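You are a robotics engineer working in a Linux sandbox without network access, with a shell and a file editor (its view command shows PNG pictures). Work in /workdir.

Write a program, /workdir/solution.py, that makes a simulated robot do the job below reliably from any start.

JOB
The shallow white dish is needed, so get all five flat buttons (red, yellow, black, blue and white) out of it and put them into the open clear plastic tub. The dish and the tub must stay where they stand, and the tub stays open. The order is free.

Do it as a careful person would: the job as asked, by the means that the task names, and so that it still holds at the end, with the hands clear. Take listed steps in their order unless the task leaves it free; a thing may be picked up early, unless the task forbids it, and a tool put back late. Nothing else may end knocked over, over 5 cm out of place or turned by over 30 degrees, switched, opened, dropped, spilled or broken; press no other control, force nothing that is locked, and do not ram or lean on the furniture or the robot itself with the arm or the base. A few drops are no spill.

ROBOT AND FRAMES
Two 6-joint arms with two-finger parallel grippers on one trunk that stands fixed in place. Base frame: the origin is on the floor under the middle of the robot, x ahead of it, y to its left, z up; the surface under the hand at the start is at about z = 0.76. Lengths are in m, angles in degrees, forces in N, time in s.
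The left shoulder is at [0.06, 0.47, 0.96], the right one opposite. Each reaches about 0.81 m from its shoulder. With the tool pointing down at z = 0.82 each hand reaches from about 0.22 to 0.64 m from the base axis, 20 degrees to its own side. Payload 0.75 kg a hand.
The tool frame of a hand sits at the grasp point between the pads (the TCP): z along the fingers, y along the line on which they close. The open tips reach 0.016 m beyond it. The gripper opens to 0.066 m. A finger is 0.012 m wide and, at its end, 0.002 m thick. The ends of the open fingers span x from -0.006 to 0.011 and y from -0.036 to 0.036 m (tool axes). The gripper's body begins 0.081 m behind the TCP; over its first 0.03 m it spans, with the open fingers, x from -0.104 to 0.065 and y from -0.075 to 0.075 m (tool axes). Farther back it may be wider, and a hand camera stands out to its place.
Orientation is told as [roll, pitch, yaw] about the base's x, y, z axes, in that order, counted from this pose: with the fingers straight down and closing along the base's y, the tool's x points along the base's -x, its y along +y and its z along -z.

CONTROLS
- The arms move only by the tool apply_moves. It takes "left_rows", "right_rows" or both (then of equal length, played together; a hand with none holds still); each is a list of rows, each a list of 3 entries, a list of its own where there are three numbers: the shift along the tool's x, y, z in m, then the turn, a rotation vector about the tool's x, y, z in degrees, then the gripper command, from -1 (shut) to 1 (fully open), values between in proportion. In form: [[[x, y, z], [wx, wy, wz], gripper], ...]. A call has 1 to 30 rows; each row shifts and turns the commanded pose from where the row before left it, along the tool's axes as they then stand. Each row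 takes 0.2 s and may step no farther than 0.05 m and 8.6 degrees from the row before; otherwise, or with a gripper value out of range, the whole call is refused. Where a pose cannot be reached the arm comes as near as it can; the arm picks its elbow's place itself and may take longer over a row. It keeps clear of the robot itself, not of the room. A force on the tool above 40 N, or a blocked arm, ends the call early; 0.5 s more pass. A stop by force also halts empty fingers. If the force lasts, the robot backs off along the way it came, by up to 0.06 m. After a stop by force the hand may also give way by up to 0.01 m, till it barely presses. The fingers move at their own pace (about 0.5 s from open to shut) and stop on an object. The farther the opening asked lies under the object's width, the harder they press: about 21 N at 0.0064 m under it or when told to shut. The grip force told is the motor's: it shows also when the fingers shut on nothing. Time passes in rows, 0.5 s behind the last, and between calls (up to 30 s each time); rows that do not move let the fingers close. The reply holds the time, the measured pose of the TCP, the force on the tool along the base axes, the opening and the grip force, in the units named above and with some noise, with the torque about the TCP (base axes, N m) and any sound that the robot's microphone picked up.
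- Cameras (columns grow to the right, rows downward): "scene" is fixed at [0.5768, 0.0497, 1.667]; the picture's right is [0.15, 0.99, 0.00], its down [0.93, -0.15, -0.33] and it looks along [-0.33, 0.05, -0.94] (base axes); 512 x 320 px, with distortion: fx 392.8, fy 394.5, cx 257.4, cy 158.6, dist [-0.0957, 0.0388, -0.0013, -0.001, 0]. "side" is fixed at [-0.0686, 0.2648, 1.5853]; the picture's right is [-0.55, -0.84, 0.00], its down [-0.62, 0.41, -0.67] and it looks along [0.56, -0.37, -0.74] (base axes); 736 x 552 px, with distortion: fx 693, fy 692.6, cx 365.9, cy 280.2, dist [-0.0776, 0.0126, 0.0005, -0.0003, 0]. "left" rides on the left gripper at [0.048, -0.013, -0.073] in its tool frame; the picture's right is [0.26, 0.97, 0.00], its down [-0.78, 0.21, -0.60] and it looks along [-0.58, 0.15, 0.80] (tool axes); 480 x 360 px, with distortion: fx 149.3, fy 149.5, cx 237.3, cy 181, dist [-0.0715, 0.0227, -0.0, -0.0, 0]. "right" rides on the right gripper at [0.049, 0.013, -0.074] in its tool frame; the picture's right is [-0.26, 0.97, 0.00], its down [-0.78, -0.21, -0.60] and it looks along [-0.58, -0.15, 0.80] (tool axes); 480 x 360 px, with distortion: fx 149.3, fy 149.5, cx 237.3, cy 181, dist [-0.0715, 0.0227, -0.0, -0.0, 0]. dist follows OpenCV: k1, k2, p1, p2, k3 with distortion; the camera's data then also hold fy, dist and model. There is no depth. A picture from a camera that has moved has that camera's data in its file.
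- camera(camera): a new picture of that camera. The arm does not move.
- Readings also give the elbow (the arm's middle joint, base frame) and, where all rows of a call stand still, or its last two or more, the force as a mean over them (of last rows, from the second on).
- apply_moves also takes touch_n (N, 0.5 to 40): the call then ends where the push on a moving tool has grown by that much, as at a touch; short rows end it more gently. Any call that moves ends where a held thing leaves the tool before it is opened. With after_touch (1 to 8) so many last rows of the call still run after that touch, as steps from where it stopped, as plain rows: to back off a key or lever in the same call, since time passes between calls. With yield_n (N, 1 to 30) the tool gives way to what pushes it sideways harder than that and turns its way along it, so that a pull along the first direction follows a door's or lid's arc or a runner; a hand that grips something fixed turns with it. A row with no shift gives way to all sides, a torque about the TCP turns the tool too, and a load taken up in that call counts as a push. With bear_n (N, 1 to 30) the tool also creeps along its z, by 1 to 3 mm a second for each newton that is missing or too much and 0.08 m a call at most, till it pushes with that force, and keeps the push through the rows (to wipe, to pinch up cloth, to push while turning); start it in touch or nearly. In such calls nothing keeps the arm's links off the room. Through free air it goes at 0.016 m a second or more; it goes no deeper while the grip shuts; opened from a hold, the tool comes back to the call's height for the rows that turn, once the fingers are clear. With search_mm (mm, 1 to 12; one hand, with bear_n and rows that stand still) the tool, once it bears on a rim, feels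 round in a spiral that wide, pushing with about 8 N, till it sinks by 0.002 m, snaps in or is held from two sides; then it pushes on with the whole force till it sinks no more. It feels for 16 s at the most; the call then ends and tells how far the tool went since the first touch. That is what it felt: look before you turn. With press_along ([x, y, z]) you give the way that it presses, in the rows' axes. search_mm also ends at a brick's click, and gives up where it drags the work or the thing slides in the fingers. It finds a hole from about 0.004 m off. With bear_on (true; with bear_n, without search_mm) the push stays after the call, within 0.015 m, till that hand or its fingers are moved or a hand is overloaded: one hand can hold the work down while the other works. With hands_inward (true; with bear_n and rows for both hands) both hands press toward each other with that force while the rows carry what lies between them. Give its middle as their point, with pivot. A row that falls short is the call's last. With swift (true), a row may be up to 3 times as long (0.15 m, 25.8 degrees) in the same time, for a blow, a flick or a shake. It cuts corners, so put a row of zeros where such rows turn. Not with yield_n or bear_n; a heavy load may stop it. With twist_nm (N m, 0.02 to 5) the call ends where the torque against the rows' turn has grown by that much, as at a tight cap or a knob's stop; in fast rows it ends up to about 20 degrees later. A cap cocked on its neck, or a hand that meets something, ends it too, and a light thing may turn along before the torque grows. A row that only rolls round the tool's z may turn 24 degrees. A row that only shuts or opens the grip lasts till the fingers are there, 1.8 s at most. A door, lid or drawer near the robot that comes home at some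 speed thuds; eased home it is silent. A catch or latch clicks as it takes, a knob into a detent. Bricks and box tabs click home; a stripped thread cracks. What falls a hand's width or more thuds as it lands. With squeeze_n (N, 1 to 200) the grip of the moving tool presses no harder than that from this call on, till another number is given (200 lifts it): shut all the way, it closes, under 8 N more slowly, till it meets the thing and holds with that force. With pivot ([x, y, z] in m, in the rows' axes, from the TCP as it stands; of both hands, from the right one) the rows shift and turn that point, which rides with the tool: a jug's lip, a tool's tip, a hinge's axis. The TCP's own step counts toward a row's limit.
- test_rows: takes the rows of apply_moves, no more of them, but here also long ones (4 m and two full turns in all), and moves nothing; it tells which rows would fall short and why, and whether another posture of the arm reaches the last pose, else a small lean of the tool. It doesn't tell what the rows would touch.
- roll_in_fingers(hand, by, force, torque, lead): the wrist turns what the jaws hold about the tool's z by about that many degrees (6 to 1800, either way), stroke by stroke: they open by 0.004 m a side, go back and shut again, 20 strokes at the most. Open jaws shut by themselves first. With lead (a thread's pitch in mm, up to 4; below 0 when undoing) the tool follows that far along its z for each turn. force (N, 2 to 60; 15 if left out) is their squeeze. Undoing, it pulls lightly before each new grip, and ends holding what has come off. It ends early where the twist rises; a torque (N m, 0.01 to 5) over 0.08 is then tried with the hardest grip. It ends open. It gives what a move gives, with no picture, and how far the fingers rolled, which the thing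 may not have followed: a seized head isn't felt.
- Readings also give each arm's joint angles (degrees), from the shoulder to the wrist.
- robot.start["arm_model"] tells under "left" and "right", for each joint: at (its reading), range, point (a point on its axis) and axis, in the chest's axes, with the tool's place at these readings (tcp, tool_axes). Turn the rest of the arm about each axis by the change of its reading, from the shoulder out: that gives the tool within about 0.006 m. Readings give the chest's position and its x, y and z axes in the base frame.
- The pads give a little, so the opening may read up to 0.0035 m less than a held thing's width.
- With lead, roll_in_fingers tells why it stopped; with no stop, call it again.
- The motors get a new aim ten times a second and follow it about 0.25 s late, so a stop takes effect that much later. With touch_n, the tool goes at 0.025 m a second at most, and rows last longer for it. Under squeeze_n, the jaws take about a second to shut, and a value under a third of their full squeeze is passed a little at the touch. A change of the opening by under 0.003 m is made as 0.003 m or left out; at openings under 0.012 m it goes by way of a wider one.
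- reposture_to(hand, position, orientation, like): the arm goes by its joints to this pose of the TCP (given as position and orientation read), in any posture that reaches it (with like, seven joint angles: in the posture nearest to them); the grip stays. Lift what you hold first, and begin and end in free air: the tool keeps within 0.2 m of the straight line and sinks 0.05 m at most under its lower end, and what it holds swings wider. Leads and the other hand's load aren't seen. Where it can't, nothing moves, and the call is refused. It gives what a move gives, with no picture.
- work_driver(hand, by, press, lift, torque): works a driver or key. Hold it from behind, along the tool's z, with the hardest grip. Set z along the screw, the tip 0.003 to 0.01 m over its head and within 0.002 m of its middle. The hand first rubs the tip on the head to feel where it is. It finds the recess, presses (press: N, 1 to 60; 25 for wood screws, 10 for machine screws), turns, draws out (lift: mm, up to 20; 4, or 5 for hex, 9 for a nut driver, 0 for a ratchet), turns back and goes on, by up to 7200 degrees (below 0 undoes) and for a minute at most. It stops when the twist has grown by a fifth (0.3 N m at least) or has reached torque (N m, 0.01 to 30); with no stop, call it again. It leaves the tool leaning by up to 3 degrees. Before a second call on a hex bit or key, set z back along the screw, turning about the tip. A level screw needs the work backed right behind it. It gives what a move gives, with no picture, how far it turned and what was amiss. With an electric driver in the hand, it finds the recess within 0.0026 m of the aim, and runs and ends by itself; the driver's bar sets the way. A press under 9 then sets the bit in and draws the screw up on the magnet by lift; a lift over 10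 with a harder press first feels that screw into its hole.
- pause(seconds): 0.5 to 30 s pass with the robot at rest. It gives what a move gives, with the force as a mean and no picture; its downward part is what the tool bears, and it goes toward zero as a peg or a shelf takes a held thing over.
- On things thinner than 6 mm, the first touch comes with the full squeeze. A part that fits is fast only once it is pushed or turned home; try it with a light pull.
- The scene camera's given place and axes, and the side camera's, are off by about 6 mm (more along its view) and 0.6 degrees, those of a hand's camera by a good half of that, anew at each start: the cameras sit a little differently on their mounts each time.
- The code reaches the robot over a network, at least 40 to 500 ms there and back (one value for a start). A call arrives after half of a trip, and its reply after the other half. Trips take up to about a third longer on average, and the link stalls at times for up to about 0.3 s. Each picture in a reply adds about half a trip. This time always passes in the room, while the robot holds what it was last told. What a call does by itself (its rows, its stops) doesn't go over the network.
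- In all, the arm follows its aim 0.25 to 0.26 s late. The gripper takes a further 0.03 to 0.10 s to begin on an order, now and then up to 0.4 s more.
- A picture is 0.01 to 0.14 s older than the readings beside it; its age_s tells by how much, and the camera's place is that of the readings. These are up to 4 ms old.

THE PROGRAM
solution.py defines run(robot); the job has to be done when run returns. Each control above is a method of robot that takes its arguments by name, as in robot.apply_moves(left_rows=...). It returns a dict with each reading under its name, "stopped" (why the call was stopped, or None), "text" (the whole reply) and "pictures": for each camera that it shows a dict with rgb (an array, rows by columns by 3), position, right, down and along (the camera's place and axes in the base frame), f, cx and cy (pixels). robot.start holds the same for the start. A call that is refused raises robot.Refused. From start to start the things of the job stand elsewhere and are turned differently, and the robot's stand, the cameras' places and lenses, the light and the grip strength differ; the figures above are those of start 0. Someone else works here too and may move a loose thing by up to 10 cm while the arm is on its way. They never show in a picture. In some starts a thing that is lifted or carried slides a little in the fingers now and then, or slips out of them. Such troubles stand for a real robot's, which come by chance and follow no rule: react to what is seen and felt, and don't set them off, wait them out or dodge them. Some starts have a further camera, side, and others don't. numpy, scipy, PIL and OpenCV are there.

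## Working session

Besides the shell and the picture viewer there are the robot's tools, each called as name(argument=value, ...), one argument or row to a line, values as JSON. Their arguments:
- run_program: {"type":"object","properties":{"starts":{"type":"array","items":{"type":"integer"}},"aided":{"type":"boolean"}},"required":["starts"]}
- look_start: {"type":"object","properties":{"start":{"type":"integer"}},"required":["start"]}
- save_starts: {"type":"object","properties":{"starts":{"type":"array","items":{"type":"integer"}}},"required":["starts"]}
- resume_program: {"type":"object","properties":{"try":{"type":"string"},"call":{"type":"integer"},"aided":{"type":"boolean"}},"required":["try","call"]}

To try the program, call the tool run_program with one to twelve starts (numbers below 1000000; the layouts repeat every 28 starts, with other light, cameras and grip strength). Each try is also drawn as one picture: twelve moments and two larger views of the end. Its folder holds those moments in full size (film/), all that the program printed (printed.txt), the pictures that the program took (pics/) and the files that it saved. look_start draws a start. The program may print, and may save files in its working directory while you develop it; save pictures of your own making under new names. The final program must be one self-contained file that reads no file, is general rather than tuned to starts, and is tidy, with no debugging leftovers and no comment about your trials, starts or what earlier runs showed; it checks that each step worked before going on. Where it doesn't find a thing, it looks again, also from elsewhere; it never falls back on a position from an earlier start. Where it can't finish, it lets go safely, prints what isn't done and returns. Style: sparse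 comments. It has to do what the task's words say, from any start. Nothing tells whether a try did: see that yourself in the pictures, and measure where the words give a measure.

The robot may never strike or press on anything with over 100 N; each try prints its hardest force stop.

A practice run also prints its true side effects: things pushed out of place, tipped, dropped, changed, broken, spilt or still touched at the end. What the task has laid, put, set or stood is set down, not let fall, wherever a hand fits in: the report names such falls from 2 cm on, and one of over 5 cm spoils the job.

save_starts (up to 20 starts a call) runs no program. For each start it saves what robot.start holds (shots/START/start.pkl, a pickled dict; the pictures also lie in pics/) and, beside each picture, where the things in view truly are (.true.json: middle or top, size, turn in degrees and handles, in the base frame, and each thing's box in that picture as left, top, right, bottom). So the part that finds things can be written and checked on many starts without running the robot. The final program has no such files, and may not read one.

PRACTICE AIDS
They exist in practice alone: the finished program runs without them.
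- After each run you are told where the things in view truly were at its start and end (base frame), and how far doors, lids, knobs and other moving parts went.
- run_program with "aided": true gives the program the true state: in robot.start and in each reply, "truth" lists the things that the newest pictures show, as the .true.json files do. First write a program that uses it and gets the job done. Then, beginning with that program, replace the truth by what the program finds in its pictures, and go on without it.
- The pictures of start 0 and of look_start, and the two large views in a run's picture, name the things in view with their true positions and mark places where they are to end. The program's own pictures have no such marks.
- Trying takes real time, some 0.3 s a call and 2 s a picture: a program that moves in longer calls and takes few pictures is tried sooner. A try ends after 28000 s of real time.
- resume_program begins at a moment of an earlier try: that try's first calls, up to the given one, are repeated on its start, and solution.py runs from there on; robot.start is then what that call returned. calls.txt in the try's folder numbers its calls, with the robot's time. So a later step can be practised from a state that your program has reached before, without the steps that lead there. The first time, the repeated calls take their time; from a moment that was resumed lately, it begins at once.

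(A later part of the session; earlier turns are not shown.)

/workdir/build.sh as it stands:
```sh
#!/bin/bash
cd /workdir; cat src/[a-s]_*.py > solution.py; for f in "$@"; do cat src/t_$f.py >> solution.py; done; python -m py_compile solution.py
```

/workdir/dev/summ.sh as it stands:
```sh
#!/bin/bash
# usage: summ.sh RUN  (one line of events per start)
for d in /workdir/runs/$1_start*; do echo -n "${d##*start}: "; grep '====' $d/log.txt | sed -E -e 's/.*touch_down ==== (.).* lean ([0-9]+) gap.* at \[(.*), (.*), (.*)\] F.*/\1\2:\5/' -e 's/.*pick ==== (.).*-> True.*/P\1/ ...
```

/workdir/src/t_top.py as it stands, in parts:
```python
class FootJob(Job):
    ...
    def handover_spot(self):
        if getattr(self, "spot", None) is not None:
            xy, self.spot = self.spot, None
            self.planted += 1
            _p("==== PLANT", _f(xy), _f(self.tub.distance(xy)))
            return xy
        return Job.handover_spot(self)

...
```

run_program(
  starts=[0,3,5,7,10,17,19,25],
  aided=true,
)

```text
start 0: the program ran to its end; ended at 214 s after 136 calls; force stops 0; side effects: none; picture: runs/031_start0/film.png
truly, at the start (base frame, m): button middle [0.43, 0.127, 0.766], turned -90.0 degrees; plastic tub middle [0.383, -0.044, 0.818], turned 152.0 degrees; button middle [0.408, 0.143, 0.766], turned -90.0 degrees; button middle [0.452, 0.143, 0.766], turned -90.0 degrees; button middle [0.416, 0.169, 0.766], turned -90.0 degrees; button middle [0.444, 0.169, 0.766], turned -90.0 degrees; button dish middle [0.43, 0.15, 0.772], turned -90.0 degrees; sewing thread middle [0.585, -0.168, 0.76]
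truly, at the end (base frame, m): button middle [0.432, 0.123, 0.766], turned -90.0 degrees; plastic tub middle [0.386, -0.047, 0.818], turned 151.0 degrees; button middle [0.387, -0.047, 0.769], turned 73.0 degrees; button middle [0.454, 0.139, 0.766], turned -90.0 degrees; button middle [0.394, -0.052, 0.766], turned 21.0 degrees; button middle [0.446, 0.165, 0.766], turned -90.0 degrees; button dish middle [0.432, 0.146, 0.772], turned -90.0 degrees; wrist strap middle [0.576, -0.33, 0.762]; power bank middle [0.661, -0.415, 0.772], turned -101.0 degrees
Not done: no yellow, black, white button confirmed in the tub.

start 3: the program ran to its end; ended at 236 s after 139 calls; force stops 0; side effects: none; picture: runs/031_start3/film.png
truly, at the start (base frame, m): button middle [0.38, -0.023, 0.766], turned -90.0 degrees; plastic tub middle [0.318, -0.183, 0.818], turned -14.0 degrees; button middle [0.358, -0.007, 0.766], turned -90.0 degrees; button middle [0.402, -0.007, 0.766], turned -90.0 degrees; button middle [0.366, 0.019, 0.766], turned -90.0 degrees; button middle [0.394, 0.019, 0.766], turned -90.0 degrees; button dish middle [0.38, 0.0, 0.772], turned -90.0 degrees; threaded needle middle [0.49, -0.153, 0.76], turned -9.0 degrees; sewing thread middle [0.535, -0.318, 0.76]; pair of shorts middle [0.617, -0.096, 0.766], its own corners [[0.539, 0.037, 0.761], [0.525, 0.041, 0.761], [0.555, -0.321, 0.762], [0.505, -0.198, 0.762]], 56% lying open
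truly, at the end (base frame, m): button middle [0.319, -0.159, 0.768], turned -81.0 degrees; plastic tub middle [0.308, -0.181, 0.818], turned -17.0 degrees; button middle [0.313, -0.172, 0.766], turned -122.0 degrees; button middle [0.41, -0.005, 0.766], turned -90.0 degrees; button middle [0.374, 0.021, 0.766], turned -90.0 degrees; button middle [0.402, 0.021, 0.766], turned -90.0 degrees; wrist strap middle [0.526, -0.48, 0.762]; sewing thread middle [0.535, -0.318, 0.76]; charging cable plug middle [0.575, -0.498, 0.763], turned -54.0 degrees; threaded needle middle [0.49, -0.153, 0.76], turned -9.0 degrees; power bank middle [0.611, -0.565, 0.772], turned -101.0 degrees; handwritten list middle [0.644, 0.427, 0.76], its own corners [[0.517, 0.441, 0.76], [0.588, 0.312, 0.76], [0.772, 0.412, 0.76], [0.701, 0.542, 0.76]], 100% lying open
Not done: no black, blue, white button confirmed in the tub.

start 5: the program ran to its end; ended at 268 s after 155 calls; force stops 0; side effects: none; picture: runs/031_start5/film.png
truly, at the start (base frame, m): button middle [0.38, -0.023, 0.766], turned -90.0 degrees; plastic tub middle [0.355, -0.17, 0.818], turned 117.0 degrees; button middle [0.358, -0.007, 0.766], turned -90.0 degrees; button middle [0.402, -0.007, 0.766], turned -90.0 degrees; button middle [0.366, 0.019, 0.766], turned -90.0 degrees; button middle [0.394, 0.019, 0.766], turned -90.0 degrees; button dish middle [0.38, 0.0, 0.772], turned -90.0 degrees; threaded needle middle [0.49, -0.153, 0.76], turned -9.0 degrees; sewing thread middle [0.535, -0.318, 0.76]; pair of shorts middle [0.617, -0.096, 0.766], its own corners [[0.539, 0.037, 0.761], [0.525, 0.041, 0.761], [0.555, -0.321, 0.762], [0.505, -0.198, 0.762]], 56% lying open
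truly, at the end (base frame, m): button middle [0.383, -0.026, 0.766], turned -89.0 degrees; plastic tub middle [0.354, -0.17, 0.818], turned 119.0 degrees; button middle [0.362, -0.163, 0.766], turned -178.0 degrees; button middle [0.406, -0.009, 0.766], turned -89.0 degrees; button middle [0.366, -0.163, 0.769], turned -23.0 degrees; button middle [0.397, 0.016, 0.766], turned -91.0 degrees; wrist strap middle [0.526, -0.48, 0.762]; sewing thread middle [0.535, -0.318, 0.76]; charging cable plug middle [0.575, -0.498, 0.763], turned -54.0 degrees; threaded needle middle [0.49, -0.153, 0.76], turned -9.0 degrees; power bank middle [0.611, -0.565, 0.772], turned -101.0 degrees; handwritten list middle [0.644, 0.427, 0.76], its own corners [[0.517, 0.441, 0.76], [0.588, 0.312, 0.76], [0.772, 0.412, 0.76], [0.701, 0.542, 0.76]], 100% lying open
Not done: no yellow, black, white button confirmed in the tub.

start 7: the program ran to its end; ended at 248 s after 145 calls; force stops 0; side effects: none; picture: runs/031_start7/film.png
truly, at the start (base frame, m): button middle [0.43, 0.127, 0.766], turned -90.0 degrees; plastic tub middle [0.305, -0.032, 0.818], turned 55.0 degrees; button middle [0.408, 0.143, 0.766], turned -90.0 degrees; button middle [0.452, 0.143, 0.766], turned -90.0 degrees; button middle [0.416, 0.169, 0.766], turned -90.0 degrees; button middle [0.444, 0.169, 0.766], turned -90.0 degrees; button dish middle [0.43, 0.15, 0.772], turned -90.0 degrees; threaded needle middle [0.541, -0.003, 0.76], turned -9.0 degrees; sewing thread middle [0.585, -0.168, 0.76]
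truly, at the end (base frame, m): button middle [0.429, 0.12, 0.766], turned -90.0 degrees; plastic tub middle [0.359, -0.093, 0.818], turned 53.0 degrees; button middle [0.406, 0.136, 0.766], turned -90.0 degrees; button middle [0.453, 0.14, 0.766], turned -90.0 degrees; button middle [0.401, -0.087, 0.766], turned 69.0 degrees; button middle [0.37, -0.095, 0.766], turned -24.0 degrees; button dish middle [0.429, 0.144, 0.772], turned -90.0 degrees; wrist strap middle [0.576, -0.33, 0.762]; charging cable plug middle [0.625, -0.348, 0.763], turned -54.0 degrees
Not done: no red, yellow, black button confirmed in the tub.

start 10: the program ran to its end; ended at 326 s after 224 calls; force stops 1, the hardest at 40 N; side effects: none; picture: runs/031_start10/film.png
truly, at the start (base frame, m): button middle [0.43, 0.027, 0.766], turned -90.0 degrees; plastic tub middle [0.412, -0.158, 0.818], turned -175.0 degrees; button middle [0.408, 0.043, 0.766], turned -90.0 degrees; button middle [0.452, 0.043, 0.766], turned -90.0 degrees; button middle [0.416, 0.069, 0.766], turned -90.0 degrees; button middle [0.444, 0.069, 0.766], turned -90.0 degrees; button dish middle [0.43, 0.05, 0.772], turned -90.0 degrees; threaded needle middle [0.541, -0.103, 0.76], turned -9.0 degrees
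truly, at the end (base frame, m): button middle [0.413, -0.18, 0.769], turned 124.0 degrees; plastic tub middle [0.417, -0.188, 0.818], turned -170.0 degrees; button middle [0.414, -0.185, 0.766], turned 79.0 degrees; button middle [0.456, 0.041, 0.766], turned -89.0 degrees; button middle [0.419, 0.067, 0.766], turned -89.0 degrees; button middle [0.448, 0.067, 0.766], turned -90.0 degrees; wrist strap middle [0.576, -0.43, 0.762]; sewing thread middle [0.585, -0.268, 0.76]; charging cable plug middle [0.625, -0.448, 0.763], turned -54.0 degrees
Move cut short: stopped in row 1 (right hand): the force on the tool passed its limit at 40 N (the readings are from after the stop).
Not done: no black, blue, white button confirmed in the tub.

start 17: the program ran to its end; ended at 274 s after 176 calls; force stops 0; side effects: none; picture: runs/031_start17/film.png
truly, at the start (base frame, m): button middle [0.43, 0.127, 0.766], turned -90.0 degrees; plastic tub middle [0.399, -0.139, 0.818], turned 64.0 degrees; button middle [0.408, 0.143, 0.766], turned -90.0 degrees; button middle [0.452, 0.143, 0.766], turned -90.0 degrees; button middle [0.416, 0.169, 0.766], turned -90.0 degrees; button middle [0.444, 0.169, 0.766], turned -90.0 degrees; button dish middle [0.43, 0.15, 0.772], turned -90.0 degrees; sewing thread middle [0.585, -0.168, 0.76]
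truly, at the end (base frame, m): button middle [0.434, 0.121, 0.766], turned -90.0 degrees; plastic tub middle [0.382, -0.191, 0.818], turned 64.0 degrees; button middle [0.393, -0.197, 0.769], turned 146.0 degrees; button middle [0.454, 0.14, 0.766], turned -90.0 degrees; button middle [0.388, -0.192, 0.766], turned -126.0 degrees; button middle [0.446, 0.166, 0.766], turned -90.0 degrees; button dish middle [0.432, 0.147, 0.772], turned -90.0 degrees; wrist strap middle [0.576, -0.33, 0.762]; charging cable plug middle [0.625, -0.348, 0.763], turned -54.0 degrees; power bank middle [0.661, -0.415, 0.772], turned -101.0 degrees
Not done: no yellow, black, white button confirmed in the tub.

start 19: the program ran to its end; ended at 306 s after 182 calls; force stops 0; side effects: none; picture: runs/031_start19/film.png
truly, at the start (base frame, m): button middle [0.48, 0.177, 0.766], turned -90.0 degrees; plastic tub middle [0.454, -0.102, 0.818], turned -57.0 degrees; button middle [0.458, 0.193, 0.766], turned -90.0 degrees; button middle [0.502, 0.193, 0.766], turned -90.0 degrees; button middle [0.466, 0.219, 0.766], turned -90.0 degrees; button middle [0.494, 0.219, 0.766], turned -90.0 degrees; button dish middle [0.48, 0.2, 0.772], turned -90.0 degrees
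truly, at the end (base frame, m): button middle [0.323, 0.026, 0.762], turned -60.0 degrees; plastic tub middle [0.458, -0.106, 0.818], turned -55.0 degrees; button middle [0.496, -0.107, 0.766], turned 122.0 degrees; button middle [0.508, 0.185, 0.766], turned -90.0 degrees; button middle [0.462, -0.1, 0.766], turned -94.0 degrees; button middle [0.5, 0.211, 0.766], turned -90.0 degrees; button dish middle [0.485, 0.192, 0.772], turned -90.0 degrees; wrist strap middle [0.626, -0.28, 0.762]
Move cut short: stopped in row 28 (right hand): the held thing left the tool.
Not done: no yellow, black, white button confirmed in the tub.

start 25: the program ran to its end; ended at 246 s after 149 calls; force stops 0; side effects: none; picture: runs/031_start25/film.png
truly, at the start (base frame, m): button middle [0.43, 0.127, 0.766], turned -90.0 degrees; plastic tub middle [0.443, -0.145, 0.818], turned -41.0 degrees; button middle [0.408, 0.143, 0.766], turned -90.0 degrees; button middle [0.452, 0.143, 0.766], turned -90.0 degrees; button middle [0.416, 0.169, 0.766], turned -90.0 degrees; button middle [0.444, 0.169, 0.766], turned -90.0 degrees; button dish middle [0.43, 0.15, 0.772], turned -90.0 degrees; sewing thread middle [0.585, -0.168, 0.76]
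truly, at the end (base frame, m): button middle [0.431, 0.126, 0.766], turned -90.0 degrees; plastic tub middle [0.446, -0.148, 0.818], turned -40.0 degrees; button middle [0.452, -0.142, 0.769], turned -116.0 degrees; button middle [0.453, 0.142, 0.766], turned -90.0 degrees; button middle [0.452, -0.143, 0.766], turned -91.0 degrees; button middle [0.445, 0.168, 0.766], turned -90.0 degrees; button dish middle [0.431, 0.15, 0.772], turned -90.0 degrees; wrist strap middle [0.576, -0.33, 0.762]; charging cable plug middle [0.625, -0.348, 0.763], turned -54.0 degrees; power bank middle [0.661, -0.415, 0.772], turned -101.0 degrees
Not done: no yellow, black, white button confirmed in the tub.
```

```bash
cd /workdir; dev/summ.sh 031 | sed -E 's/\[[0-9]+ c[0-9]+\] ==== //g; s/==== PLANT/PLANT/g' | cut -c1-900; grep -v ' play ' runs/031_start10/log.txt | grep -B24 -A14 'FAIL stopped' | cut -c1-190
```

```text
0: tub(383,-44) dish(430,150) search cl T0:4.7 Pl PLANT [361.5, 20.5] 2.8 T30:0.1 tub(385,-46) dish(432,147) S T30:0.5 Pl D T0:0.4 Pl PLANT [459.2, 8.2] 6.2 T30:2.0 S T30:0.3 HELD Pl D 
10: tub(412,-158) dish(430,50) search cl T0:0.6 Pl PLANT [396.9, -96.2] 3.2 T30:1.0 tub(413,-161) S cr T30:-2.5 MISSr-red tub(413,-165) T30:-2.4 MISSr-red tub(414,-169) T30:-1.5 MISSr-red tub(417,-184) tub(417,-186) T30:1.3 Pr D T0:0.3 Pl PLANT [438.5, -118.4] 3.6 T35:1.1 tub(417,-188) dish(434,48) S T30:0.3 HELD Pr D 
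17: tub(399,-139) dish(430,150) search cl T0:2.4 Pl PLANT [339.1, -125.9] 4.3 T30:0.1 dish(432,147) S tub(382,-192) NOCAL cr NOTUB MISSr-blue T30:0.3 Pr D T0:0.0 Pl PLANT [334.3, -150.7] 5.4 F35:4.8 NOSET T0:0.1 S T0:0.4 Pr D 
19: tub(454,-102) dish(480,200) search cl T0:4.1 Pl PLANT [392.4, -71.2] 2.8 T30:1.2 tub(456,-104) dish(485,194) S cr T30:-2.3 Pr D T0:0.2 Pl PLANT [403.4, -64.6] 6.6 T30:-0.1 tub(457,-106) dish(485,192) S T30:-0.0 Pr SLIP D search T0:-0.0 Pl T0:-0.4 S 
25: tub(443,-145) dish(430,150) search cl T0:0.4 Pl PLANT [399.7, -104.4] 4.0 T30:2.2 S cr T30:1.9 Pr D T0:0.1 Pl PLANT [402.6, -107.3] 1.2 F25:3.4 NOSET tub(445,-148) T0:1.3 S T0:-0.9 Pr D 
3: tub(318,-183) dish(380,0) search cr NOTUB MISSr-blue BLIND T0:-2.5 Pr PLANT [375.8, -207.6] 5.3 T30:1.8 tub(314,-182) dish(387,2) S T30:0.3 Pr D BLIND T0:-0.3 Pr PLANT [362.7, -234.7] 4.1 T30:0.3 tub(309,-181) S T30:0.4 Pr D 
5: tub(355,-170) dish(380,0) search cr NOTUB MISSr-blue BLIND T0:-0.4 Pr PLANT [382.5, -216.9] 2.1 T30:1.2 tub(352,-165) dish(383,1) S T30:0.1 Pr D HELD MISSr-yellow cl T0:1.0 Pl PLANT [302.8, -116.0] 6.1 T30:2.4 tub(355,-168) dish(382,-3) S T30:0.5 Pr tub(354,-170) D 
7: tub(305,-32) dish(430,150) search DISMISS-white NOCAL search cl T0:1.2 Pl PLANT [381.2, -14.8] 3.5 T35:1.4 tub(303,-34) dish(428,145) S tub(350,-86) NOTUB MISSl-white T30:1.4 Pl D T0:-0.3 Pl PLANT [305.6, -49.5] 2.4 T30:0.5 tub(358,-93) S T30:0.3 HELD Pl D 
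```

```bash
cd /workdir; grep -v ' shot ' runs/031_start10/log.txt | awk '/calibrate ==== right/{f=1} f' | grep -v ' play ' | head -90 | cut -c1-165 | grep -vE 'calibrate r n|survey'; for s in 7 17; do echo == $s; grep -B5 -E 'TRUE plastic tub \[(350|382)' runs/031_start$s/log.txt | cut -c1-150; done
```

```text
[89 c59] calibrate ==== right ('red', np.float64(0.0)) -> True tub [417.2, -160.3] 0.81 0.995 done [] lying ['black', 'blue', 'red', 'white', 'yellow'] holds False
[94 c60] move r to [393.4, -78.8, 927.0] yaw -83 lean 30 err [-1.6, 3.1, -1.2] rot [7.9, -7.4, -0.2] gap 34.0 F [-13.5, -21.7, -1.8]  
[94 c61] look red[397.6, -95.3]0.96
[97 c62] move r to [393.1, -78.8, 927.0] yaw -83 lean 30 err [-0.9, 0.5, -5.9] rot [8.3, -7.1, 0.2] gap 34.0 F [15.8, 24.4, 1.4]  
[98 c63] move r to [393.1, -78.8, 823.1] yaw -83 lean 30 err [-1.2, 1.4, 1.3] rot [0.8, -0.7, 0.3] gap 34.0 F [-18.1, -29.6, 1.8]  
[98 c64] look red[396.9, -95.8]0.94
[98 c65] check_tub past the arm [417.2, -160.3] 0.65 0.992 
[101 c66] move r to [396.6, -93.2, 791.1] yaw -83 lean 30 err [0.2, 0.0, -1.1] rot [-0.0, -0.3, -0.3] gap 34.0 F [6.0, 11.1, 3.1]  
[101 c67] look red[396.9, -95.8]0.87
[102 c68] move r to [396.6, -93.1, 787.1] yaw -83 lean 30 err [0.3, 0.3, 0.4] rot [0.1, 0.2, 0.1] gap 34.0 F [-18.2, -26.0, 3.6]  
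[104 c69] move r to [396.8, -92.8, 782.6] yaw -82 lean 30 err [0.6, 0.8, 2.1] rot [0.1, -0.1, 0.1] gap 34.0 F [-9.6, -15.0, 3.9]  
[112 c79] touch_down ==== True lean 30 gap 33 at [1.5, 1.3, -2.5] F [-9.1, -12.3, 7.0]
[113 c80] grip r gap 0.0 at [398.3, -90.6, 776.6] 20.5 F [-7.3, -9.6, 6.7] 
[115 c81] grip r gap 34.0 at [398.3, -90.6, 776.5] 0.0 F [3.9, 7.4, -0.1] 
[117 c82] move r to [395.1, -78.7, 825.0] yaw -83 lean 30 err [0.1, -2.2, -5.2] rot [-0.4, 0.1, -0.1] gap 34.0 F [-3.7, -5.4, -9.1]  
[117 c82] pick ==== right ('red',) -> False tub [417.2, -160.3] 0.81 0.995 done [] lying ['black', 'blue', 'red', 'white', 'yellow'] holds False
[121 c83] move r to [280.0, -400.0, 1000.0] yaw 0 lean 0 err [-3.0, -0.6, -1.8] rot [0.7, -0.6, -0.4] gap 34.0 F [12.0, 5.4, 2.9]  
[121 c84] ==== TRUE plastic tub [413.0, -165.0, 818.0] -174.0 0
[127 c85] move r to [393.8, -83.8, 927.0] yaw -83 lean 30 err [-1.6, 1.6, 1.7] rot [6.7, -6.7, 0.1] gap 34.0 F [-12.1, -19.8, -0.6]  
[127 c86] look red[401.6, -102.1]0.95
[129 c87] move r to [397.2, -83.5, 927.0] yaw -83 lean 30 err [1.5, -0.1, -3.8] rot [7.7, -6.8, -0.4] gap 34.0 F [9.5, 17.2, 1.0]  
[131 c88] move r to [397.2, -83.5, 823.1] yaw -83 lean 30 err [-0.2, -1.0, -1.4] rot [-0.2, 0.2, 0.2] gap 34.0 F [-18.1, -30.0, 1.1]  
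[131 c89] look red[400.9, -102.6]0.93
[131 c90] check_tub past the arm [417.8, -165.1] 0.63 0.990 
[134 c91] move r to [400.6, -100.0, 791.1] yaw -83 lean 30 err [-0.5, 1.0, -2.5] rot [0.3, -0.1, -0.1] gap 34.0 F [18.5, 28.2, -6.9]  
[134 c92] look red[400.6, -103.4]0.89
[135 c93] move r to [400.3, -100.7, 787.1] yaw -83 lean 30 err [0.5, -1.0, -1.4] rot [-0.1, 0.2, 0.3] gap 34.0 F [6.9, 10.7, 2.5]  
[136 c94] move r to [400.3, -100.7, 787.1] yaw -83 lean 30 err [-1.3, -2.0, -0.5] rot [-0.7, 0.2, -0.2] gap 34.0 F [-2.9, -5.8, -7.5]  
[138 c95] move r to [400.3, -100.7, 787.1] yaw -83 lean 30 err [1.1, 2.0, 2.5] rot [0.3, -0.2, 0.1] gap 34.0 F [2.3, 2.1, -4.6]  
[139 c96] move r to [401.3, -98.7, 782.6] yaw -82 lean 30 err [1.2, 1.6, 0.0] rot [0.6, -0.2, 0.1] gap 34.0 F [3.5, 4.5, 4.0]  
[145 c104] touch_down ==== True lean 30 gap 34 at [1.3, 2.6, -2.4] F [9.4, 15.4, 7.6]
[147 c105] grip r gap 0.0 at [399.5, -96.8, 777.5] 22.6 F [-1.6, 0.0, 6.6] 
[148 c106] grip r gap 34.0 at [399.5, -96.8, 777.5] 0.1 F [4.0, 6.5, -0.1] 
[150 c107] move r to [396.0, -83.7, 825.0] yaw -82 lean 29 err [-0.2, -4.1, -3.6] rot [-1.1, 0.4, -0.3] gap 34.0 F [-3.4, -7.6, -8.2]  
[150 c107] pick ==== right ('red',) -> False tub [417.7, -164.8] 0.80 0.993 done [] lying ['black', 'blue', 'red', 'white', 'yellow'] holds False
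[154 c108] move r to [280.0, -400.0, 1000.0] yaw 0 lean 0 err [-5.3, 1.2, -2.1] rot [0.6, -0.5, -0.1] gap 34.0 F [12.2, 6.2, 3.6]  
[154 c109] ==== TRUE plastic tub [414.0, -169.0, 818.0] -173.0 0
[160 c110] move r to [396.9, -88.1, 927.0] yaw -83 lean 30 err [2.3, -1.4, -5.2] rot [6.1, -5.9, 0.1] gap 34.0 F [-11.0, -15.7, -0.5]  
[160 c111] look red[405.2, -106.9]0.95
[162 c112] move r to [401.4, -87.5, 927.0] yaw -83 lean 30 err [-0.8, -0.7, -4.6] rot [6.7, -6.2, -0.1] gap 34.0 F [2.9, 5.4, -5.2]  
[164 c113] move r to [401.4, -87.5, 823.1] yaw -83 lean 30 err [1.2, 0.5, 0.1] rot [0.4, -0.4, -0.2] gap 34.0 F [-19.1, -29.1, 1.3]  
[164 c114] look red[405.0, -106.5]0.93
[164 c115] check_tub past the arm [418.6, -169.1] 0.60 0.991 
[166 c116] move r to [404.7, -103.9, 791.1] yaw -83 lean 30 err [1.8, 1.9, 0.2] rot [0.2, 0.0, -0.0] gap 34.0 F [19.6, 28.0, -7.2]  
[166 c117] look red[405.1, -107.3]0.89
[168 c118] move r to [404.8, -104.7, 787.1] yaw -83 lean 30 err [-0.8, -0.9, -0.5] rot [-0.0, -0.1, -0.2] gap 34.0 F [19.7, 26.7, -7.6]  
[170 c119] move r to [404.8, -104.7, 787.1] yaw -83 lean 30 err [-1.1, -1.3, -0.4] rot [-0.3, 0.4, 0.3] gap 34.0 F [-15.0, -21.1, 3.5]  
[170 c120] move r to [404.8, -104.7, 787.1] yaw -83 lean 30 err [1.0, 1.6, -0.5] rot [0.1, 0.1, 0.1] gap 34.0 F [-17.8, -25.6, 3.2]  
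[172 c121] move r to [405.8, -103.1, 782.6] yaw -82 lean 30 err [0.9, 1.4, 1.6] rot [0.4, -0.4, -0.1] gap 34.0 F [1.3, 1.3, 4.8]  
[179 c130] touch_down ==== True lean 30 gap 34 at [2.0, 2.1, -1.5] F [-0.4, 0.8, 7.2]
[180 c131] grip r gap 6.8 at [406.5, -102.3, 776.6] 0.1 F [3.2, 3.7, -1.0] stopped in row 1 (right hand): the force on the tool passed its limit at 40 N (the reading
[182 c132] grip r gap 33.6 at [406.9, -102.3, 776.8] 0.1 F [1.9, 3.1, -0.5] 
[183 c133] move r to [404.2, -87.2, 825.0] yaw -83 lean 30 err [-1.0, -3.3, 2.3] rot [-0.7, 0.3, -0.0] gap 33.8 F [-19.0, -29.0, 0.9]  
[183 c133] pick ==== right ('red',) -> False tub [418.5, -169.0] 0.80 0.993 done [] lying ['black', 'blue', 'red', 'white', 'yellow'] holds False
[188 c134] move r to [280.0, -400.0, 1000.0] yaw 0 lean 0 err [-0.9, -1.5, 3.2] rot [1.0, -0.8, 0.1] gap 33.8 F [12.0, 6.1, 3.8]  
[188 c135] ==== TRUE plastic tub [417.0, -184.0, 818.0] -171.0 0
[193 c136] move r to [402.1, -97.0, 927.0] yaw -60 lean 30 err [-5.0, -0.3, -2.2] rot [-0.6, -0.5, 0.0] gap 33.8 F [-13.0, -24.2, -3.3]  
[193 c137] look red[408.8, -117.0]0.95
[196 c138] move r to [404.0, -96.7, 823.1] yaw -60 lean 30 err [0.5, 3.4, 0.9] rot [0.5, -0.6, 0.1] gap 33.8 F [3.3, 6.6, 4.7]  
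[196 c139] look red[407.4, -117.6]0.93
[196 c140] check_tub past the arm [420.8, -184.8] 0.61 0.987 
[198 c141] move r to [406.1, -115.3, 791.1] yaw -60 lean 30 err [0.8, 2.0, 1.0] rot [0.5, -0.2, -0.1] gap 33.8 F [3.0, 6.2, 3.7]  
[198 c142] look red[407.6, -117.8]0.91
[200 c143] move r to [403.3, -96.9, 825.0] yaw -60 lean 30 err [1.0, -1.1, 1.2] rot [-0.4, 0.3, 0.1] gap 33.8 F [-12.8, -21.6, 2.3]  
[203 c144] move r to [404.7, -102.4, 927.0] yaw -83 lean 30 err [-0.0, 0.3, 1.7] rot [3.6, -3.7, 0.2] gap 33.8 F [-2.9, -2.5, -6.8]  
[205 c145] move r to [404.7, -102.4, 823.1] yaw -83 lean 30 err [-0.8, 0.2, -1.5] rot [0.1, -0.0, -0.3] gap 33.8 F [-17.5, -22.8, 3.4]  
[205 c146] ==== TRUE plastic tub [417.0, -186.0, 818.0] -170.0 0
[205 c146] look red[407.2, -118.2]0.90
[205 c147] check_tub past the arm [420.8, -185.6] 0.59 0.992 
[207 c148] move r to [406.8, -115.6, 791.1] yaw -83 lean 30 err [0.6, 1.2, 1.3] rot [0.1, -0.1, 0.1] gap 33.8 F [4.5, 5.7, 4.5]  
[207 c149] look red[407.5, -120.3]0.85
[209 c150] move r to [407.1, -117.7, 787.1] yaw -83 lean 30 err [0.5, -0.2, -0.8] rot [0.1, -0.0, -0.0] gap 33.8 F [2.8, 5.6, 4.8]  
[210 c151] move r to [407.6, -117.9, 782.6] yaw -83 lean 30 err [-0.4, -0.5, 0.7] rot [0.0, -0.1, -0.1] gap 33.8 F [3.9, 6.1, 5.5]  
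[216 c158] touch_down ==== True lean 30 gap 34 at [0.3, -1.1, 1.3] F [-0.8, 2.1, 7.9]
[218 c159] grip r gap 20.4 at [406.5, -119.0, 779.3] 30.0 F [-8.1, -9.7, 6.0] 
[219 c160] move r to [402.9, -102.7, 825.0] yaw -82 lean 30 err [1.3, -0.7, -0.4] rot [-0.3, 0.2, -0.0] gap 20.4 F [-2.6, -4.8, -8.0]  
== 7
[77 c48] look white[378.5, -23.2]0.91
[77 c48] set_down ==== left (array([ 0.38120834, -0.01482468]),) -> None tub [309.4, -33.5] 0.87 0.977 done [] lying ['black', 'blue', 'red', 'white',
[84 c49] move l to [280.0, 400.0, 1000.0] yaw 0 lean 0 err [-5.2, -0.9, -3.3] rot [-1.0, -0.1, -0.3] gap 30.7 F [12.2, -4.8, 2.4]  
[84 c50] survey True dish [430.0, 140.2] tub [307.9, -35.6] 0.8 cpu 12 wall 146
[92 c51] move l to [398.7, -18.1, 927.0] yaw -142 lean 30 err [2.9, 0.1, -3.2] rot [-8.6, -7.1, -0.0] gap 33.6 F [-8.6, 9.7, 0.9]  
[92 c52] ==== TRUE plastic tub [350.0, -86.0, 818.0] 52.0 0
== 17
[70 c49] look blue[341.6, -127.7]0.92
[70 c49] set_down ==== left (array([ 0.33914706, -0.12585601]),) -> None tub [403.1, -140.2] 0.77 0.973 done [] lying ['black', 'blue', 'red', 'white'
[75 c50] move l to [280.0, 400.0, 1000.0] yaw 0 lean 0 err [1.4, -0.1, 1.2] rot [-0.6, -0.3, -0.1] gap 30.5 F [12.3, -5.4, 2.8]  
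[75 c51] survey True dish [433.3, 140.9] tub [403.2, -140.1] 0.72 cpu 10 wall 131
[80 c52] move r to [341.6, -127.7, 927.0] yaw 51 lean 0 err [1.1, -0.1, 2.0] rot [-0.3, -0.4, 0.1] gap 30.0 F [-10.8, -14.7, -3.5]  
[80 c53] ==== TRUE plastic tub [382.0, -192.0, 818.0] 64.0 0
```

```bash
cd /workdir; mv src/t_top.py dev/foot_top.py; ./build.sh; awk 'length>120{print FILENAME": "FNR}' solution.py; python -m pyflakes solution.py 2>&1 | head; grep -nE 'open\(|pickle|truth|_p\(' solution.py; grep -n '#' solution.py; wc -l solution.py; sed -n '/def withdraw/,/def deliver/p' solution.py; rm -rf src_v6; cp -r src src_v6; cp solution.py dev/final_b.py
```

```text
python3.13: No module named pyflakes
21:# Heights of the TCP that clear the tub and the dish, and heights of the two close looks over a grasp.
27:# A joint trails its aim by its friction; the shoulder also sags with the arm's stretch.
29:# Joint offsets, shift of the arm, shift and turn of the camera on its mount.
649:            # Fingers that close while they touch the dish drag it along, so they narrow beforehand.
1089 solution.py
    def withdraw(self, arm):
        if arm.position[2] < SKIM - 0.015:
            arm.lift(over(arm.pose, SKIM - arm.position[2], self.tub))

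    def line_up(self, arm, colour):
        """Come down over the button look by look; returns the pose to grasp it in, or None."""
        height, unseen = 0, 0
        for _ in range(9):
            plan = self.plan(arm, colour)
            if plan is None:
                return None
            _, pose, opening = plan
            aimed, xy = lined_up(arm.pose, over(pose, height, self.tub)), self.lying[colour].xy
            if height == LOW and aimed and opening == arm.opening and norm(pose[:2, 3] - arm.position[:2]) < 0.003:
                return pose
            if aimed and height in (HOVER, LOW):
                height = LOW
                arrived = arm.move(over(pose, height, self.tub), step=0.02, opening=opening)
            else:
                height = HOVER if height else TRAVEL - pose[2, 3]
                self.withdraw(arm)
                arrived = arm.travel(over(pose, height, self.tub), opening, self.tub)
            if not arrived:
                return None
            doubtful = height > HOVER and self.lying[colour].score < SURE
            unseen = 0 if colour in self.look(arm, xy) else unseen + 1 + doubtful
            if unseen > 1 or colour not in self.lying:
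                self.dismiss(colour)
                return None
            if height <= HOVER and self.lying[colour].distance(xy) > 0.004:
                return None
            if height == HOVER and not self.check_tub(next(self.fixed_shots()), (arm, "past the arm"), 0.012):
                return None
        return None

    def topple(self, arm):
        """Tip over a button that the fingers have caught on edge, so that it lies flat once they open."""
        raised = shifted(arm.pose, [0, 0, 0.015])
        tipped = [raised @ frame(rotation([angle, 0, 0]), 0) for angle in np.radians([-22, 22])]
        rooms = [clear_of_tub(carry(pose, housing()), self.tub) + 0.02 * arm.reaches(pose) for pose in tipped]
        arm.move(raised, tipped[np.argmax(rooms)], step=0.005)

    def pick(self, arm, colour):
        """True once the hand holds the button clear of the ground."""
        pose = self.line_up(arm, colour)
        if pose is None:
            self.withdraw(arm)
            return False
        for thing in (self.dish, *self.lying.values()):
            thing.sighting = ()
        arm.load, opening = self.lying[colour], arm.opening
        if not arm.touch_down(pose):
            self.withdraw(arm)
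            return False
        touch = arm.joints, arm.gap, ground(arm.load.xy, self.dish)
        arm.grip(0)
        if arm.holds():
            self.withdraw(arm)
        elif 0.001 < arm.gap < 0.006:
            self.topple(arm)
        if not arm.holds():
            arm.grip(opening)
            self.withdraw(arm)
            return False
        del self.lying[colour]
        self.done.discard(colour)
        arm.touches.append(touch)
        arm.calibrate()
        return True

    def deliver(self, arm):
```

run_program(
  starts=[203,204,205,206,207,208,209,210,211,212,213,214],
)

```text
start 203: the program ran to its end; ended at 210 s after 140 calls; force stops 0; side effects: none; picture: runs/032_start203/film.png
truly, at the start (base frame, m): button middle [0.43, 0.127, 0.766], turned -90.0 degrees; plastic tub middle [0.305, -0.032, 0.818], turned 55.0 degrees; button middle [0.408, 0.143, 0.766], turned -90.0 degrees; button middle [0.452, 0.143, 0.766], turned -90.0 degrees; button middle [0.416, 0.169, 0.766], turned -90.0 degrees; button middle [0.444, 0.169, 0.766], turned -90.0 degrees; button dish middle [0.43, 0.15, 0.772], turned -90.0 degrees; sewing thread middle [0.585, -0.168, 0.76]
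truly, at the end (base frame, m): button middle [0.322, -0.045, 0.769], turned -14.0 degrees; plastic tub middle [0.308, -0.038, 0.818], turned 54.0 degrees; button middle [0.319, -0.045, 0.766], turned -60.0 degrees; button middle [0.319, -0.046, 0.773], turned -86.0 degrees; button middle [0.315, -0.042, 0.78], turned -81.0 degrees; button middle [0.323, -0.047, 0.777], turned -149.0 degrees; button dish middle [0.435, 0.148, 0.772], turned -90.0 degrees; wrist strap middle [0.576, -0.33, 0.762]; charging cable plug middle [0.625, -0.348, 0.763], turned -54.0 degrees; power bank middle [0.661, -0.415, 0.772], turned -101.0 degrees
All buttons are in the tub.

start 204: the program ran to its end; ended at 235 s after 140 calls; force stops 0; side effects: none; picture: runs/032_start204/film.png
truly, at the start (base frame, m): button middle [0.38, -0.023, 0.766], turned -90.0 degrees; plastic tub middle [0.414, -0.219, 0.818], turned -81.0 degrees; button middle [0.358, -0.007, 0.766], turned -90.0 degrees; button middle [0.402, -0.007, 0.766], turned -90.0 degrees; button middle [0.366, 0.019, 0.766], turned -90.0 degrees; button middle [0.394, 0.019, 0.766], turned -90.0 degrees; button dish middle [0.38, 0.0, 0.772], turned -90.0 degrees; threaded needle middle [0.49, -0.153, 0.76], turned -9.0 degrees; sewing thread middle [0.535, -0.318, 0.76]; pair of shorts middle [0.617, -0.096, 0.766], its own corners [[0.539, 0.037, 0.761], [0.525, 0.041, 0.761], [0.555, -0.321, 0.762], [0.505, -0.198, 0.762]], 56% lying open
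truly, at the end (base frame, m): button middle [0.433, -0.215, 0.773], turned -151.0 degrees; plastic tub middle [0.415, -0.219, 0.818], turned -81.0 degrees; button middle [0.429, -0.219, 0.769], turned -68.0 degrees; button middle [0.431, -0.219, 0.78], turned 114.0 degrees; button middle [0.428, -0.22, 0.766], turned -119.0 degrees; button middle [0.431, -0.216, 0.777], turned -154.0 degrees; wrist strap middle [0.526, -0.48, 0.762]; sewing thread middle [0.535, -0.318, 0.76]; charging cable plug middle [0.575, -0.498, 0.763], turned -54.0 degrees; threaded needle middle [0.49, -0.153, 0.76], turned -9.0 degrees; power bank middle [0.611, -0.565, 0.772], turned -101.0 degrees; handwritten list middle [0.644, 0.427, 0.76], its own corners [[0.517, 0.441, 0.76], [0.588, 0.312, 0.76], [0.772, 0.412, 0.76], [0.701, 0.542, 0.76]], 100% lying open
All buttons are in the tub.

start 205: the program ran to its end; ended at 555 s after 364 calls; force stops 0; side effects: button was dropped, not set down; picture: runs/032_start205/film.png
truly, at the start (base frame, m): button middle [0.43, 0.027, 0.766], turned -90.0 degrees; plastic tub middle [0.442, -0.102, 0.818], turned -52.0 degrees; button middle [0.408, 0.043, 0.766], turned -90.0 degrees; button middle [0.452, 0.043, 0.766], turned -90.0 degrees; button middle [0.416, 0.069, 0.766], turned -90.0 degrees; button middle [0.444, 0.069, 0.766], turned -90.0 degrees; button dish middle [0.43, 0.05, 0.772], turned -90.0 degrees; threaded needle middle [0.54, -0.103, 0.76], turned -9.0 degrees; sewing thread middle [0.585, -0.268, 0.76]
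truly, at the end (base frame, m): plastic tub middle [0.442, -0.103, 0.818], turned -52.0 degrees; button middle [0.453, -0.088, 0.773], turned 175.0 degrees; button middle [0.455, -0.095, 0.777], turned 116.0 degrees; wrist strap middle [0.576, -0.43, 0.762]; sewing thread middle [0.585, -0.268, 0.76]; charging cable plug middle [0.625, -0.448, 0.763], turned -54.0 degrees
Move cut short: stopped in row 2 (left hand): the held thing left the tool.
Not done: no yellow button confirmed in the tub.

start 206: the program ran to its end; ended at 505 s after 315 calls; force stops 0; side effects: none; picture: runs/032_start206/film.png
truly, at the start (base frame, m): button middle [0.43, 0.027, 0.766], turned -90.0 degrees; plastic tub middle [0.412, -0.158, 0.818], turned -175.0 degrees; button middle [0.408, 0.043, 0.766], turned -90.0 degrees; button middle [0.452, 0.043, 0.766], turned -90.0 degrees; button middle [0.416, 0.069, 0.766], turned -90.0 degrees; button middle [0.444, 0.069, 0.766], turned -90.0 degrees; button dish middle [0.43, 0.05, 0.772], turned -90.0 degrees; threaded needle middle [0.54, -0.103, 0.76], turned -9.0 degrees
truly, at the end (base frame, m): button middle [0.413, -0.141, 0.773], turned -32.0 degrees; plastic tub middle [0.414, -0.156, 0.818], turned -175.0 degrees; button middle [0.414, -0.143, 0.766], turned -71.0 degrees; button middle [0.414, -0.143, 0.777], turned -102.0 degrees; button middle [0.412, -0.143, 0.769], turned -135.0 degrees; button middle [0.412, -0.146, 0.78], turned -26.0 degrees; wrist strap middle [0.576, -0.43, 0.762]; sewing thread middle [0.585, -0.268, 0.76]; charging cable plug middle [0.625, -0.448, 0.763], turned -54.0 degrees; button dish middle [0.427, 0.048, 0.772], turned -89.0 degrees
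All buttons are in the tub.

start 207: the program ran to its end; ended at 245 s after 141 calls; force stops 0; side effects: none; picture: runs/032_start207/film.png
truly, at the start (base frame, m): button middle [0.38, 0.077, 0.766], turned -90.0 degrees; plastic tub middle [0.397, -0.061, 0.818], turned -178.0 degrees; button middle [0.358, 0.093, 0.766], turned -90.0 degrees; button middle [0.402, 0.093, 0.766], turned -90.0 degrees; button middle [0.366, 0.119, 0.766], turned -90.0 degrees; button middle [0.394, 0.119, 0.766], turned -90.0 degrees; button dish middle [0.38, 0.1, 0.772], turned -90.0 degrees; sewing thread middle [0.535, -0.218, 0.76]
truly, at the end (base frame, m): button middle [0.385, -0.084, 0.773], turned 23.0 degrees; plastic tub middle [0.398, -0.063, 0.818], turned -178.0 degrees; button middle [0.386, -0.074, 0.769], turned 94.0 degrees; button middle [0.43, -0.068, 0.766], turned 7.0 degrees; button middle [0.389, -0.073, 0.766], turned 64.0 degrees; button middle [0.399, -0.052, 0.766], turned -11.0 degrees; wrist strap middle [0.526, -0.38, 0.762]; charging cable plug middle [0.575, -0.398, 0.763], turned -54.0 degrees; sewing thread middle [0.535, -0.218, 0.76]; button dish middle [0.387, 0.093, 0.772], turned -90.0 degrees; power bank middle [0.611, -0.465, 0.772], turned -101.0 degrees; handwritten list middle [0.644, 0.527, 0.76], its own corners [[0.517, 0.541, 0.76], [0.588, 0.412, 0.76], [0.772, 0.512, 0.76], [0.701, 0.642, 0.76]], 100% lying open
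All buttons are in the tub.

start 208: the program ran to its end; ended at 254 s after 153 calls; force stops 1, the hardest at 40 N; side effects: none; picture: runs/032_start208/film.png
truly, at the start (base frame, m): button middle [0.38, 0.077, 0.766], turned -90.0 degrees; plastic tub middle [0.325, -0.09, 0.818], turned 141.0 degrees; button middle [0.358, 0.093, 0.766], turned -90.0 degrees; button middle [0.402, 0.093, 0.766], turned -90.0 degrees; button middle [0.366, 0.119, 0.766], turned -90.0 degrees; button middle [0.394, 0.119, 0.766], turned -90.0 degrees; button dish middle [0.38, 0.1, 0.772], turned -90.0 degrees; sewing thread middle [0.535, -0.218, 0.76]
truly, at the end (base frame, m): button middle [0.319, -0.11, 0.766], turned -12.0 degrees; plastic tub middle [0.325, -0.09, 0.818], turned 141.0 degrees; button middle [0.323, -0.088, 0.766], turned 116.0 degrees; button middle [0.324, -0.084, 0.769], turned 79.0 degrees; button middle [0.319, -0.106, 0.769], turned -36.0 degrees; button middle [0.328, -0.095, 0.773], turned 160.0 degrees; wrist strap middle [0.526, -0.38, 0.762]; charging cable plug middle [0.575, -0.398, 0.763], turned -54.0 degrees; button dish middle [0.383, 0.099, 0.772], turned -90.0 degrees; sewing thread middle [0.535, -0.218, 0.76]; power bank middle [0.611, -0.465, 0.772], turned -101.0 degrees; handwritten list middle [0.644, 0.527, 0.76], its own corners [[0.517, 0.541, 0.76], [0.588, 0.412, 0.76], [0.772, 0.512, 0.76], [0.701, 0.642, 0.76]], 100% lying open
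Move cut short: stopped in row 4 (left hand): the force on the tool passed its limit at 40 N (the readings are from after the stop).
All buttons are in the tub.

start 209: the program ran to its end; ended at 279 s after 139 calls; force stops 0; side effects: none; picture: runs/032_start209/film.png
truly, at the start (base frame, m): button middle [0.43, 0.127, 0.766], turned -90.0 degrees; plastic tub middle [0.306, -0.101, 0.818], turned -71.0 degrees; button middle [0.408, 0.143, 0.766], turned -90.0 degrees; button middle [0.452, 0.143, 0.766], turned -90.0 degrees; button middle [0.416, 0.169, 0.766], turned -90.0 degrees; button middle [0.444, 0.169, 0.766], turned -90.0 degrees; button dish middle [0.43, 0.15, 0.772], turned -90.0 degrees; threaded needle middle [0.541, -0.003, 0.76], turned -9.0 degrees; sewing thread middle [0.585, -0.168, 0.76]
truly, at the end (base frame, m): button middle [0.304, -0.098, 0.766], turned -150.0 degrees; plastic tub middle [0.306, -0.101, 0.818], turned -71.0 degrees; button middle [0.298, -0.097, 0.769], turned -28.0 degrees; button middle [0.32, -0.105, 0.768], turned -119.0 degrees; button middle [0.322, -0.126, 0.766], turned -173.0 degrees; button middle [0.301, -0.093, 0.773], turned -44.0 degrees; button dish middle [0.433, 0.139, 0.772], turned -90.0 degrees; wrist strap middle [0.576, -0.33, 0.762]; power bank middle [0.661, -0.415, 0.772], turned -101.0 degrees
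All buttons are in the tub.

start 210: the program ran to its end; ended at 489 s after 323 calls; force stops 0; side effects: none; picture: runs/032_start210/film.png
truly, at the start (base frame, m): button middle [0.43, 0.127, 0.766], turned -90.0 degrees; plastic tub middle [0.416, -0.081, 0.818], turned 164.0 degrees; button middle [0.408, 0.143, 0.766], turned -90.0 degrees; button middle [0.452, 0.143, 0.766], turned -90.0 degrees; button middle [0.416, 0.169, 0.766], turned -90.0 degrees; button middle [0.444, 0.169, 0.766], turned -90.0 degrees; button dish middle [0.43, 0.15, 0.772], turned -90.0 degrees; threaded needle middle [0.541, -0.003, 0.76], turned -9.0 degrees; sewing thread middle [0.585, -0.168, 0.76]
truly, at the end (base frame, m): button middle [0.421, -0.065, 0.769], turned -86.0 degrees; plastic tub middle [0.417, -0.08, 0.818], turned 164.0 degrees; button middle [0.419, -0.066, 0.78], turned -166.0 degrees; button middle [0.42, -0.066, 0.766], turned -60.0 degrees; button middle [0.421, -0.066, 0.777], turned -83.0 degrees; button middle [0.42, -0.066, 0.773], turned 179.0 degrees; button dish middle [0.438, 0.147, 0.772], turned -90.0 degrees; wrist strap middle [0.576, -0.33, 0.762]; charging cable plug middle [0.625, -0.348, 0.763], turned -54.0 degrees; power bank middle [0.661, -0.415, 0.772], turned -101.0 degrees
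All buttons are in the tub.

start 211: the program ran to its end; ended at 240 s after 146 calls; force stops 0; side effects: none; picture: runs/032_start211/film.png
truly, at the start (base frame, m): button middle [0.38, 0.077, 0.766], turned -90.0 degrees; plastic tub middle [0.345, -0.096, 0.818], turned -120.0 degrees; button middle [0.358, 0.093, 0.766], turned -90.0 degrees; button middle [0.402, 0.093, 0.766], turned -90.0 degrees; button middle [0.366, 0.119, 0.766], turned -90.0 degrees; button middle [0.394, 0.119, 0.766], turned -90.0 degrees; button dish middle [0.38, 0.1, 0.772], turned -90.0 degrees; sewing thread middle [0.535, -0.218, 0.76]
truly, at the end (base frame, m): button middle [0.346, -0.12, 0.766], turned 166.0 degrees; plastic tub middle [0.346, -0.097, 0.818], turned -120.0 degrees; button middle [0.338, -0.099, 0.766], turned 121.0 degrees; button middle [0.325, -0.088, 0.769], turned 86.0 degrees; button middle [0.339, -0.103, 0.769], turned 111.0 degrees; button middle [0.341, -0.105, 0.773], turned 149.0 degrees; wrist strap middle [0.526, -0.38, 0.762]; charging cable plug middle [0.575, -0.398, 0.763], turned -54.0 degrees; button dish middle [0.384, 0.098, 0.772], turned -89.0 degrees; sewing thread middle [0.535, -0.218, 0.76]; power bank middle [0.611, -0.465, 0.772], turned -101.0 degrees
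All buttons are in the tub.

start 212: the program ran to its end; ended at 325 s after 188 calls; force stops 0; side effects: none; picture: runs/032_start212/film.png
truly, at the start (base frame, m): button middle [0.38, 0.077, 0.766], turned -90.0 degrees; plastic tub middle [0.366, -0.107, 0.818], turned 92.0 degrees; button middle [0.358, 0.093, 0.766], turned -90.0 degrees; button middle [0.402, 0.093, 0.766], turned -90.0 degrees; button middle [0.366, 0.119, 0.766], turned -90.0 degrees; button middle [0.394, 0.119, 0.766], turned -90.0 degrees; button dish middle [0.38, 0.1, 0.772], turned -90.0 degrees; sewing thread middle [0.535, -0.218, 0.76]
truly, at the end (base frame, m): button middle [0.382, -0.026, 0.773], turned 174.0 degrees; plastic tub middle [0.388, -0.026, 0.818], turned 95.0 degrees; button middle [0.36, -0.043, 0.768], turned 172.0 degrees; button middle [0.376, -0.027, 0.769], turned 46.0 degrees; button middle [0.401, -0.027, 0.766], turned -90.0 degrees; button middle [0.376, -0.029, 0.766], turned 56.0 degrees; wrist strap middle [0.526, -0.38, 0.762]; charging cable plug middle [0.575, -0.398, 0.763], turned -54.0 degrees; button dish middle [0.376, 0.099, 0.772], turned -88.0 degrees; sewing thread middle [0.535, -0.218, 0.76]; power bank middle [0.611, -0.465, 0.772], turned -101.0 degrees
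Move cut short: stopped in row 19 (left hand): the held thing left the tool.
All buttons are in the tub.

start 213: the program ran to its end; ended at 484 s after 313 calls; force stops 0; side effects: none; picture: runs/032_start213/film.png
truly, at the start (base frame, m): button middle [0.43, 0.127, 0.766], turned -90.0 degrees; plastic tub middle [0.399, -0.139, 0.818], turned 64.0 degrees; button middle [0.408, 0.143, 0.766], turned -90.0 degrees; button middle [0.452, 0.143, 0.766], turned -90.0 degrees; button middle [0.416, 0.169, 0.766], turned -90.0 degrees; button middle [0.444, 0.169, 0.766], turned -90.0 degrees; button dish middle [0.43, 0.15, 0.772], turned -90.0 degrees; threaded needle middle [0.541, -0.003, 0.76], turned -9.0 degrees; sewing thread middle [0.585, -0.168, 0.76]; handwritten list middle [0.694, 0.577, 0.76], its own corners [[0.567, 0.592, 0.76], [0.638, 0.462, 0.76], [0.822, 0.563, 0.76], [0.751, 0.692, 0.76]], 100% lying open
truly, at the end (base frame, m): button middle [0.414, -0.142, 0.769], turned -151.0 degrees; plastic tub middle [0.399, -0.139, 0.818], turned 64.0 degrees; button middle [0.412, -0.141, 0.766], turned 160.0 degrees; button middle [0.411, -0.142, 0.777], turned 133.0 degrees; button middle [0.406, -0.142, 0.773], turned 116.0 degrees; button middle [0.409, -0.141, 0.78], turned -146.0 degrees; button dish middle [0.436, 0.149, 0.772], turned -89.0 degrees; wrist strap middle [0.576, -0.33, 0.762]; charging cable plug middle [0.625, -0.348, 0.763], turned -54.0 degrees; power bank middle [0.661, -0.415, 0.772], turned -101.0 degrees; sewing thread middle [0.585, -0.168, 0.76]
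All buttons are in the tub.

start 214: the program ran to its end; ended at 228 s after 139 calls; force stops 0; side effects: none; picture: runs/032_start214/film.png
truly, at the start (base frame, m): button middle [0.38, -0.023, 0.766], turned -90.0 degrees; plastic tub middle [0.351, -0.237, 0.818], turned -81.0 degrees; button middle [0.358, -0.007, 0.766], turned -90.0 degrees; button middle [0.402, -0.007, 0.766], turned -90.0 degrees; button middle [0.366, 0.019, 0.766], turned -90.0 degrees; button middle [0.394, 0.019, 0.766], turned -90.0 degrees; button dish middle [0.38, 0.0, 0.772], turned -90.0 degrees
truly, at the end (base frame, m): button middle [0.368, -0.237, 0.773], turned -146.0 degrees; plastic tub middle [0.352, -0.236, 0.818], turned -81.0 degrees; button middle [0.367, -0.234, 0.769], turned -67.0 degrees; button middle [0.369, -0.235, 0.78], turned -72.0 degrees; button middle [0.367, -0.236, 0.766], turned -111.0 degrees; button middle [0.369, -0.232, 0.777], turned -167.0 degrees; wrist strap middle [0.526, -0.48, 0.762]; sewing thread middle [0.535, -0.318, 0.76]; charging cable plug middle [0.575, -0.498, 0.763], turned -54.0 degrees; power bank middle [0.611, -0.565, 0.772], turned -101.0 degrees; handwritten list middle [0.644, 0.427, 0.76], its own corners [[0.517, 0.442, 0.76], [0.588, 0.312, 0.76], [0.772, 0.413, 0.76], [0.701, 0.542, 0.76]], 100% lying open
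All buttons are in the tub.
```

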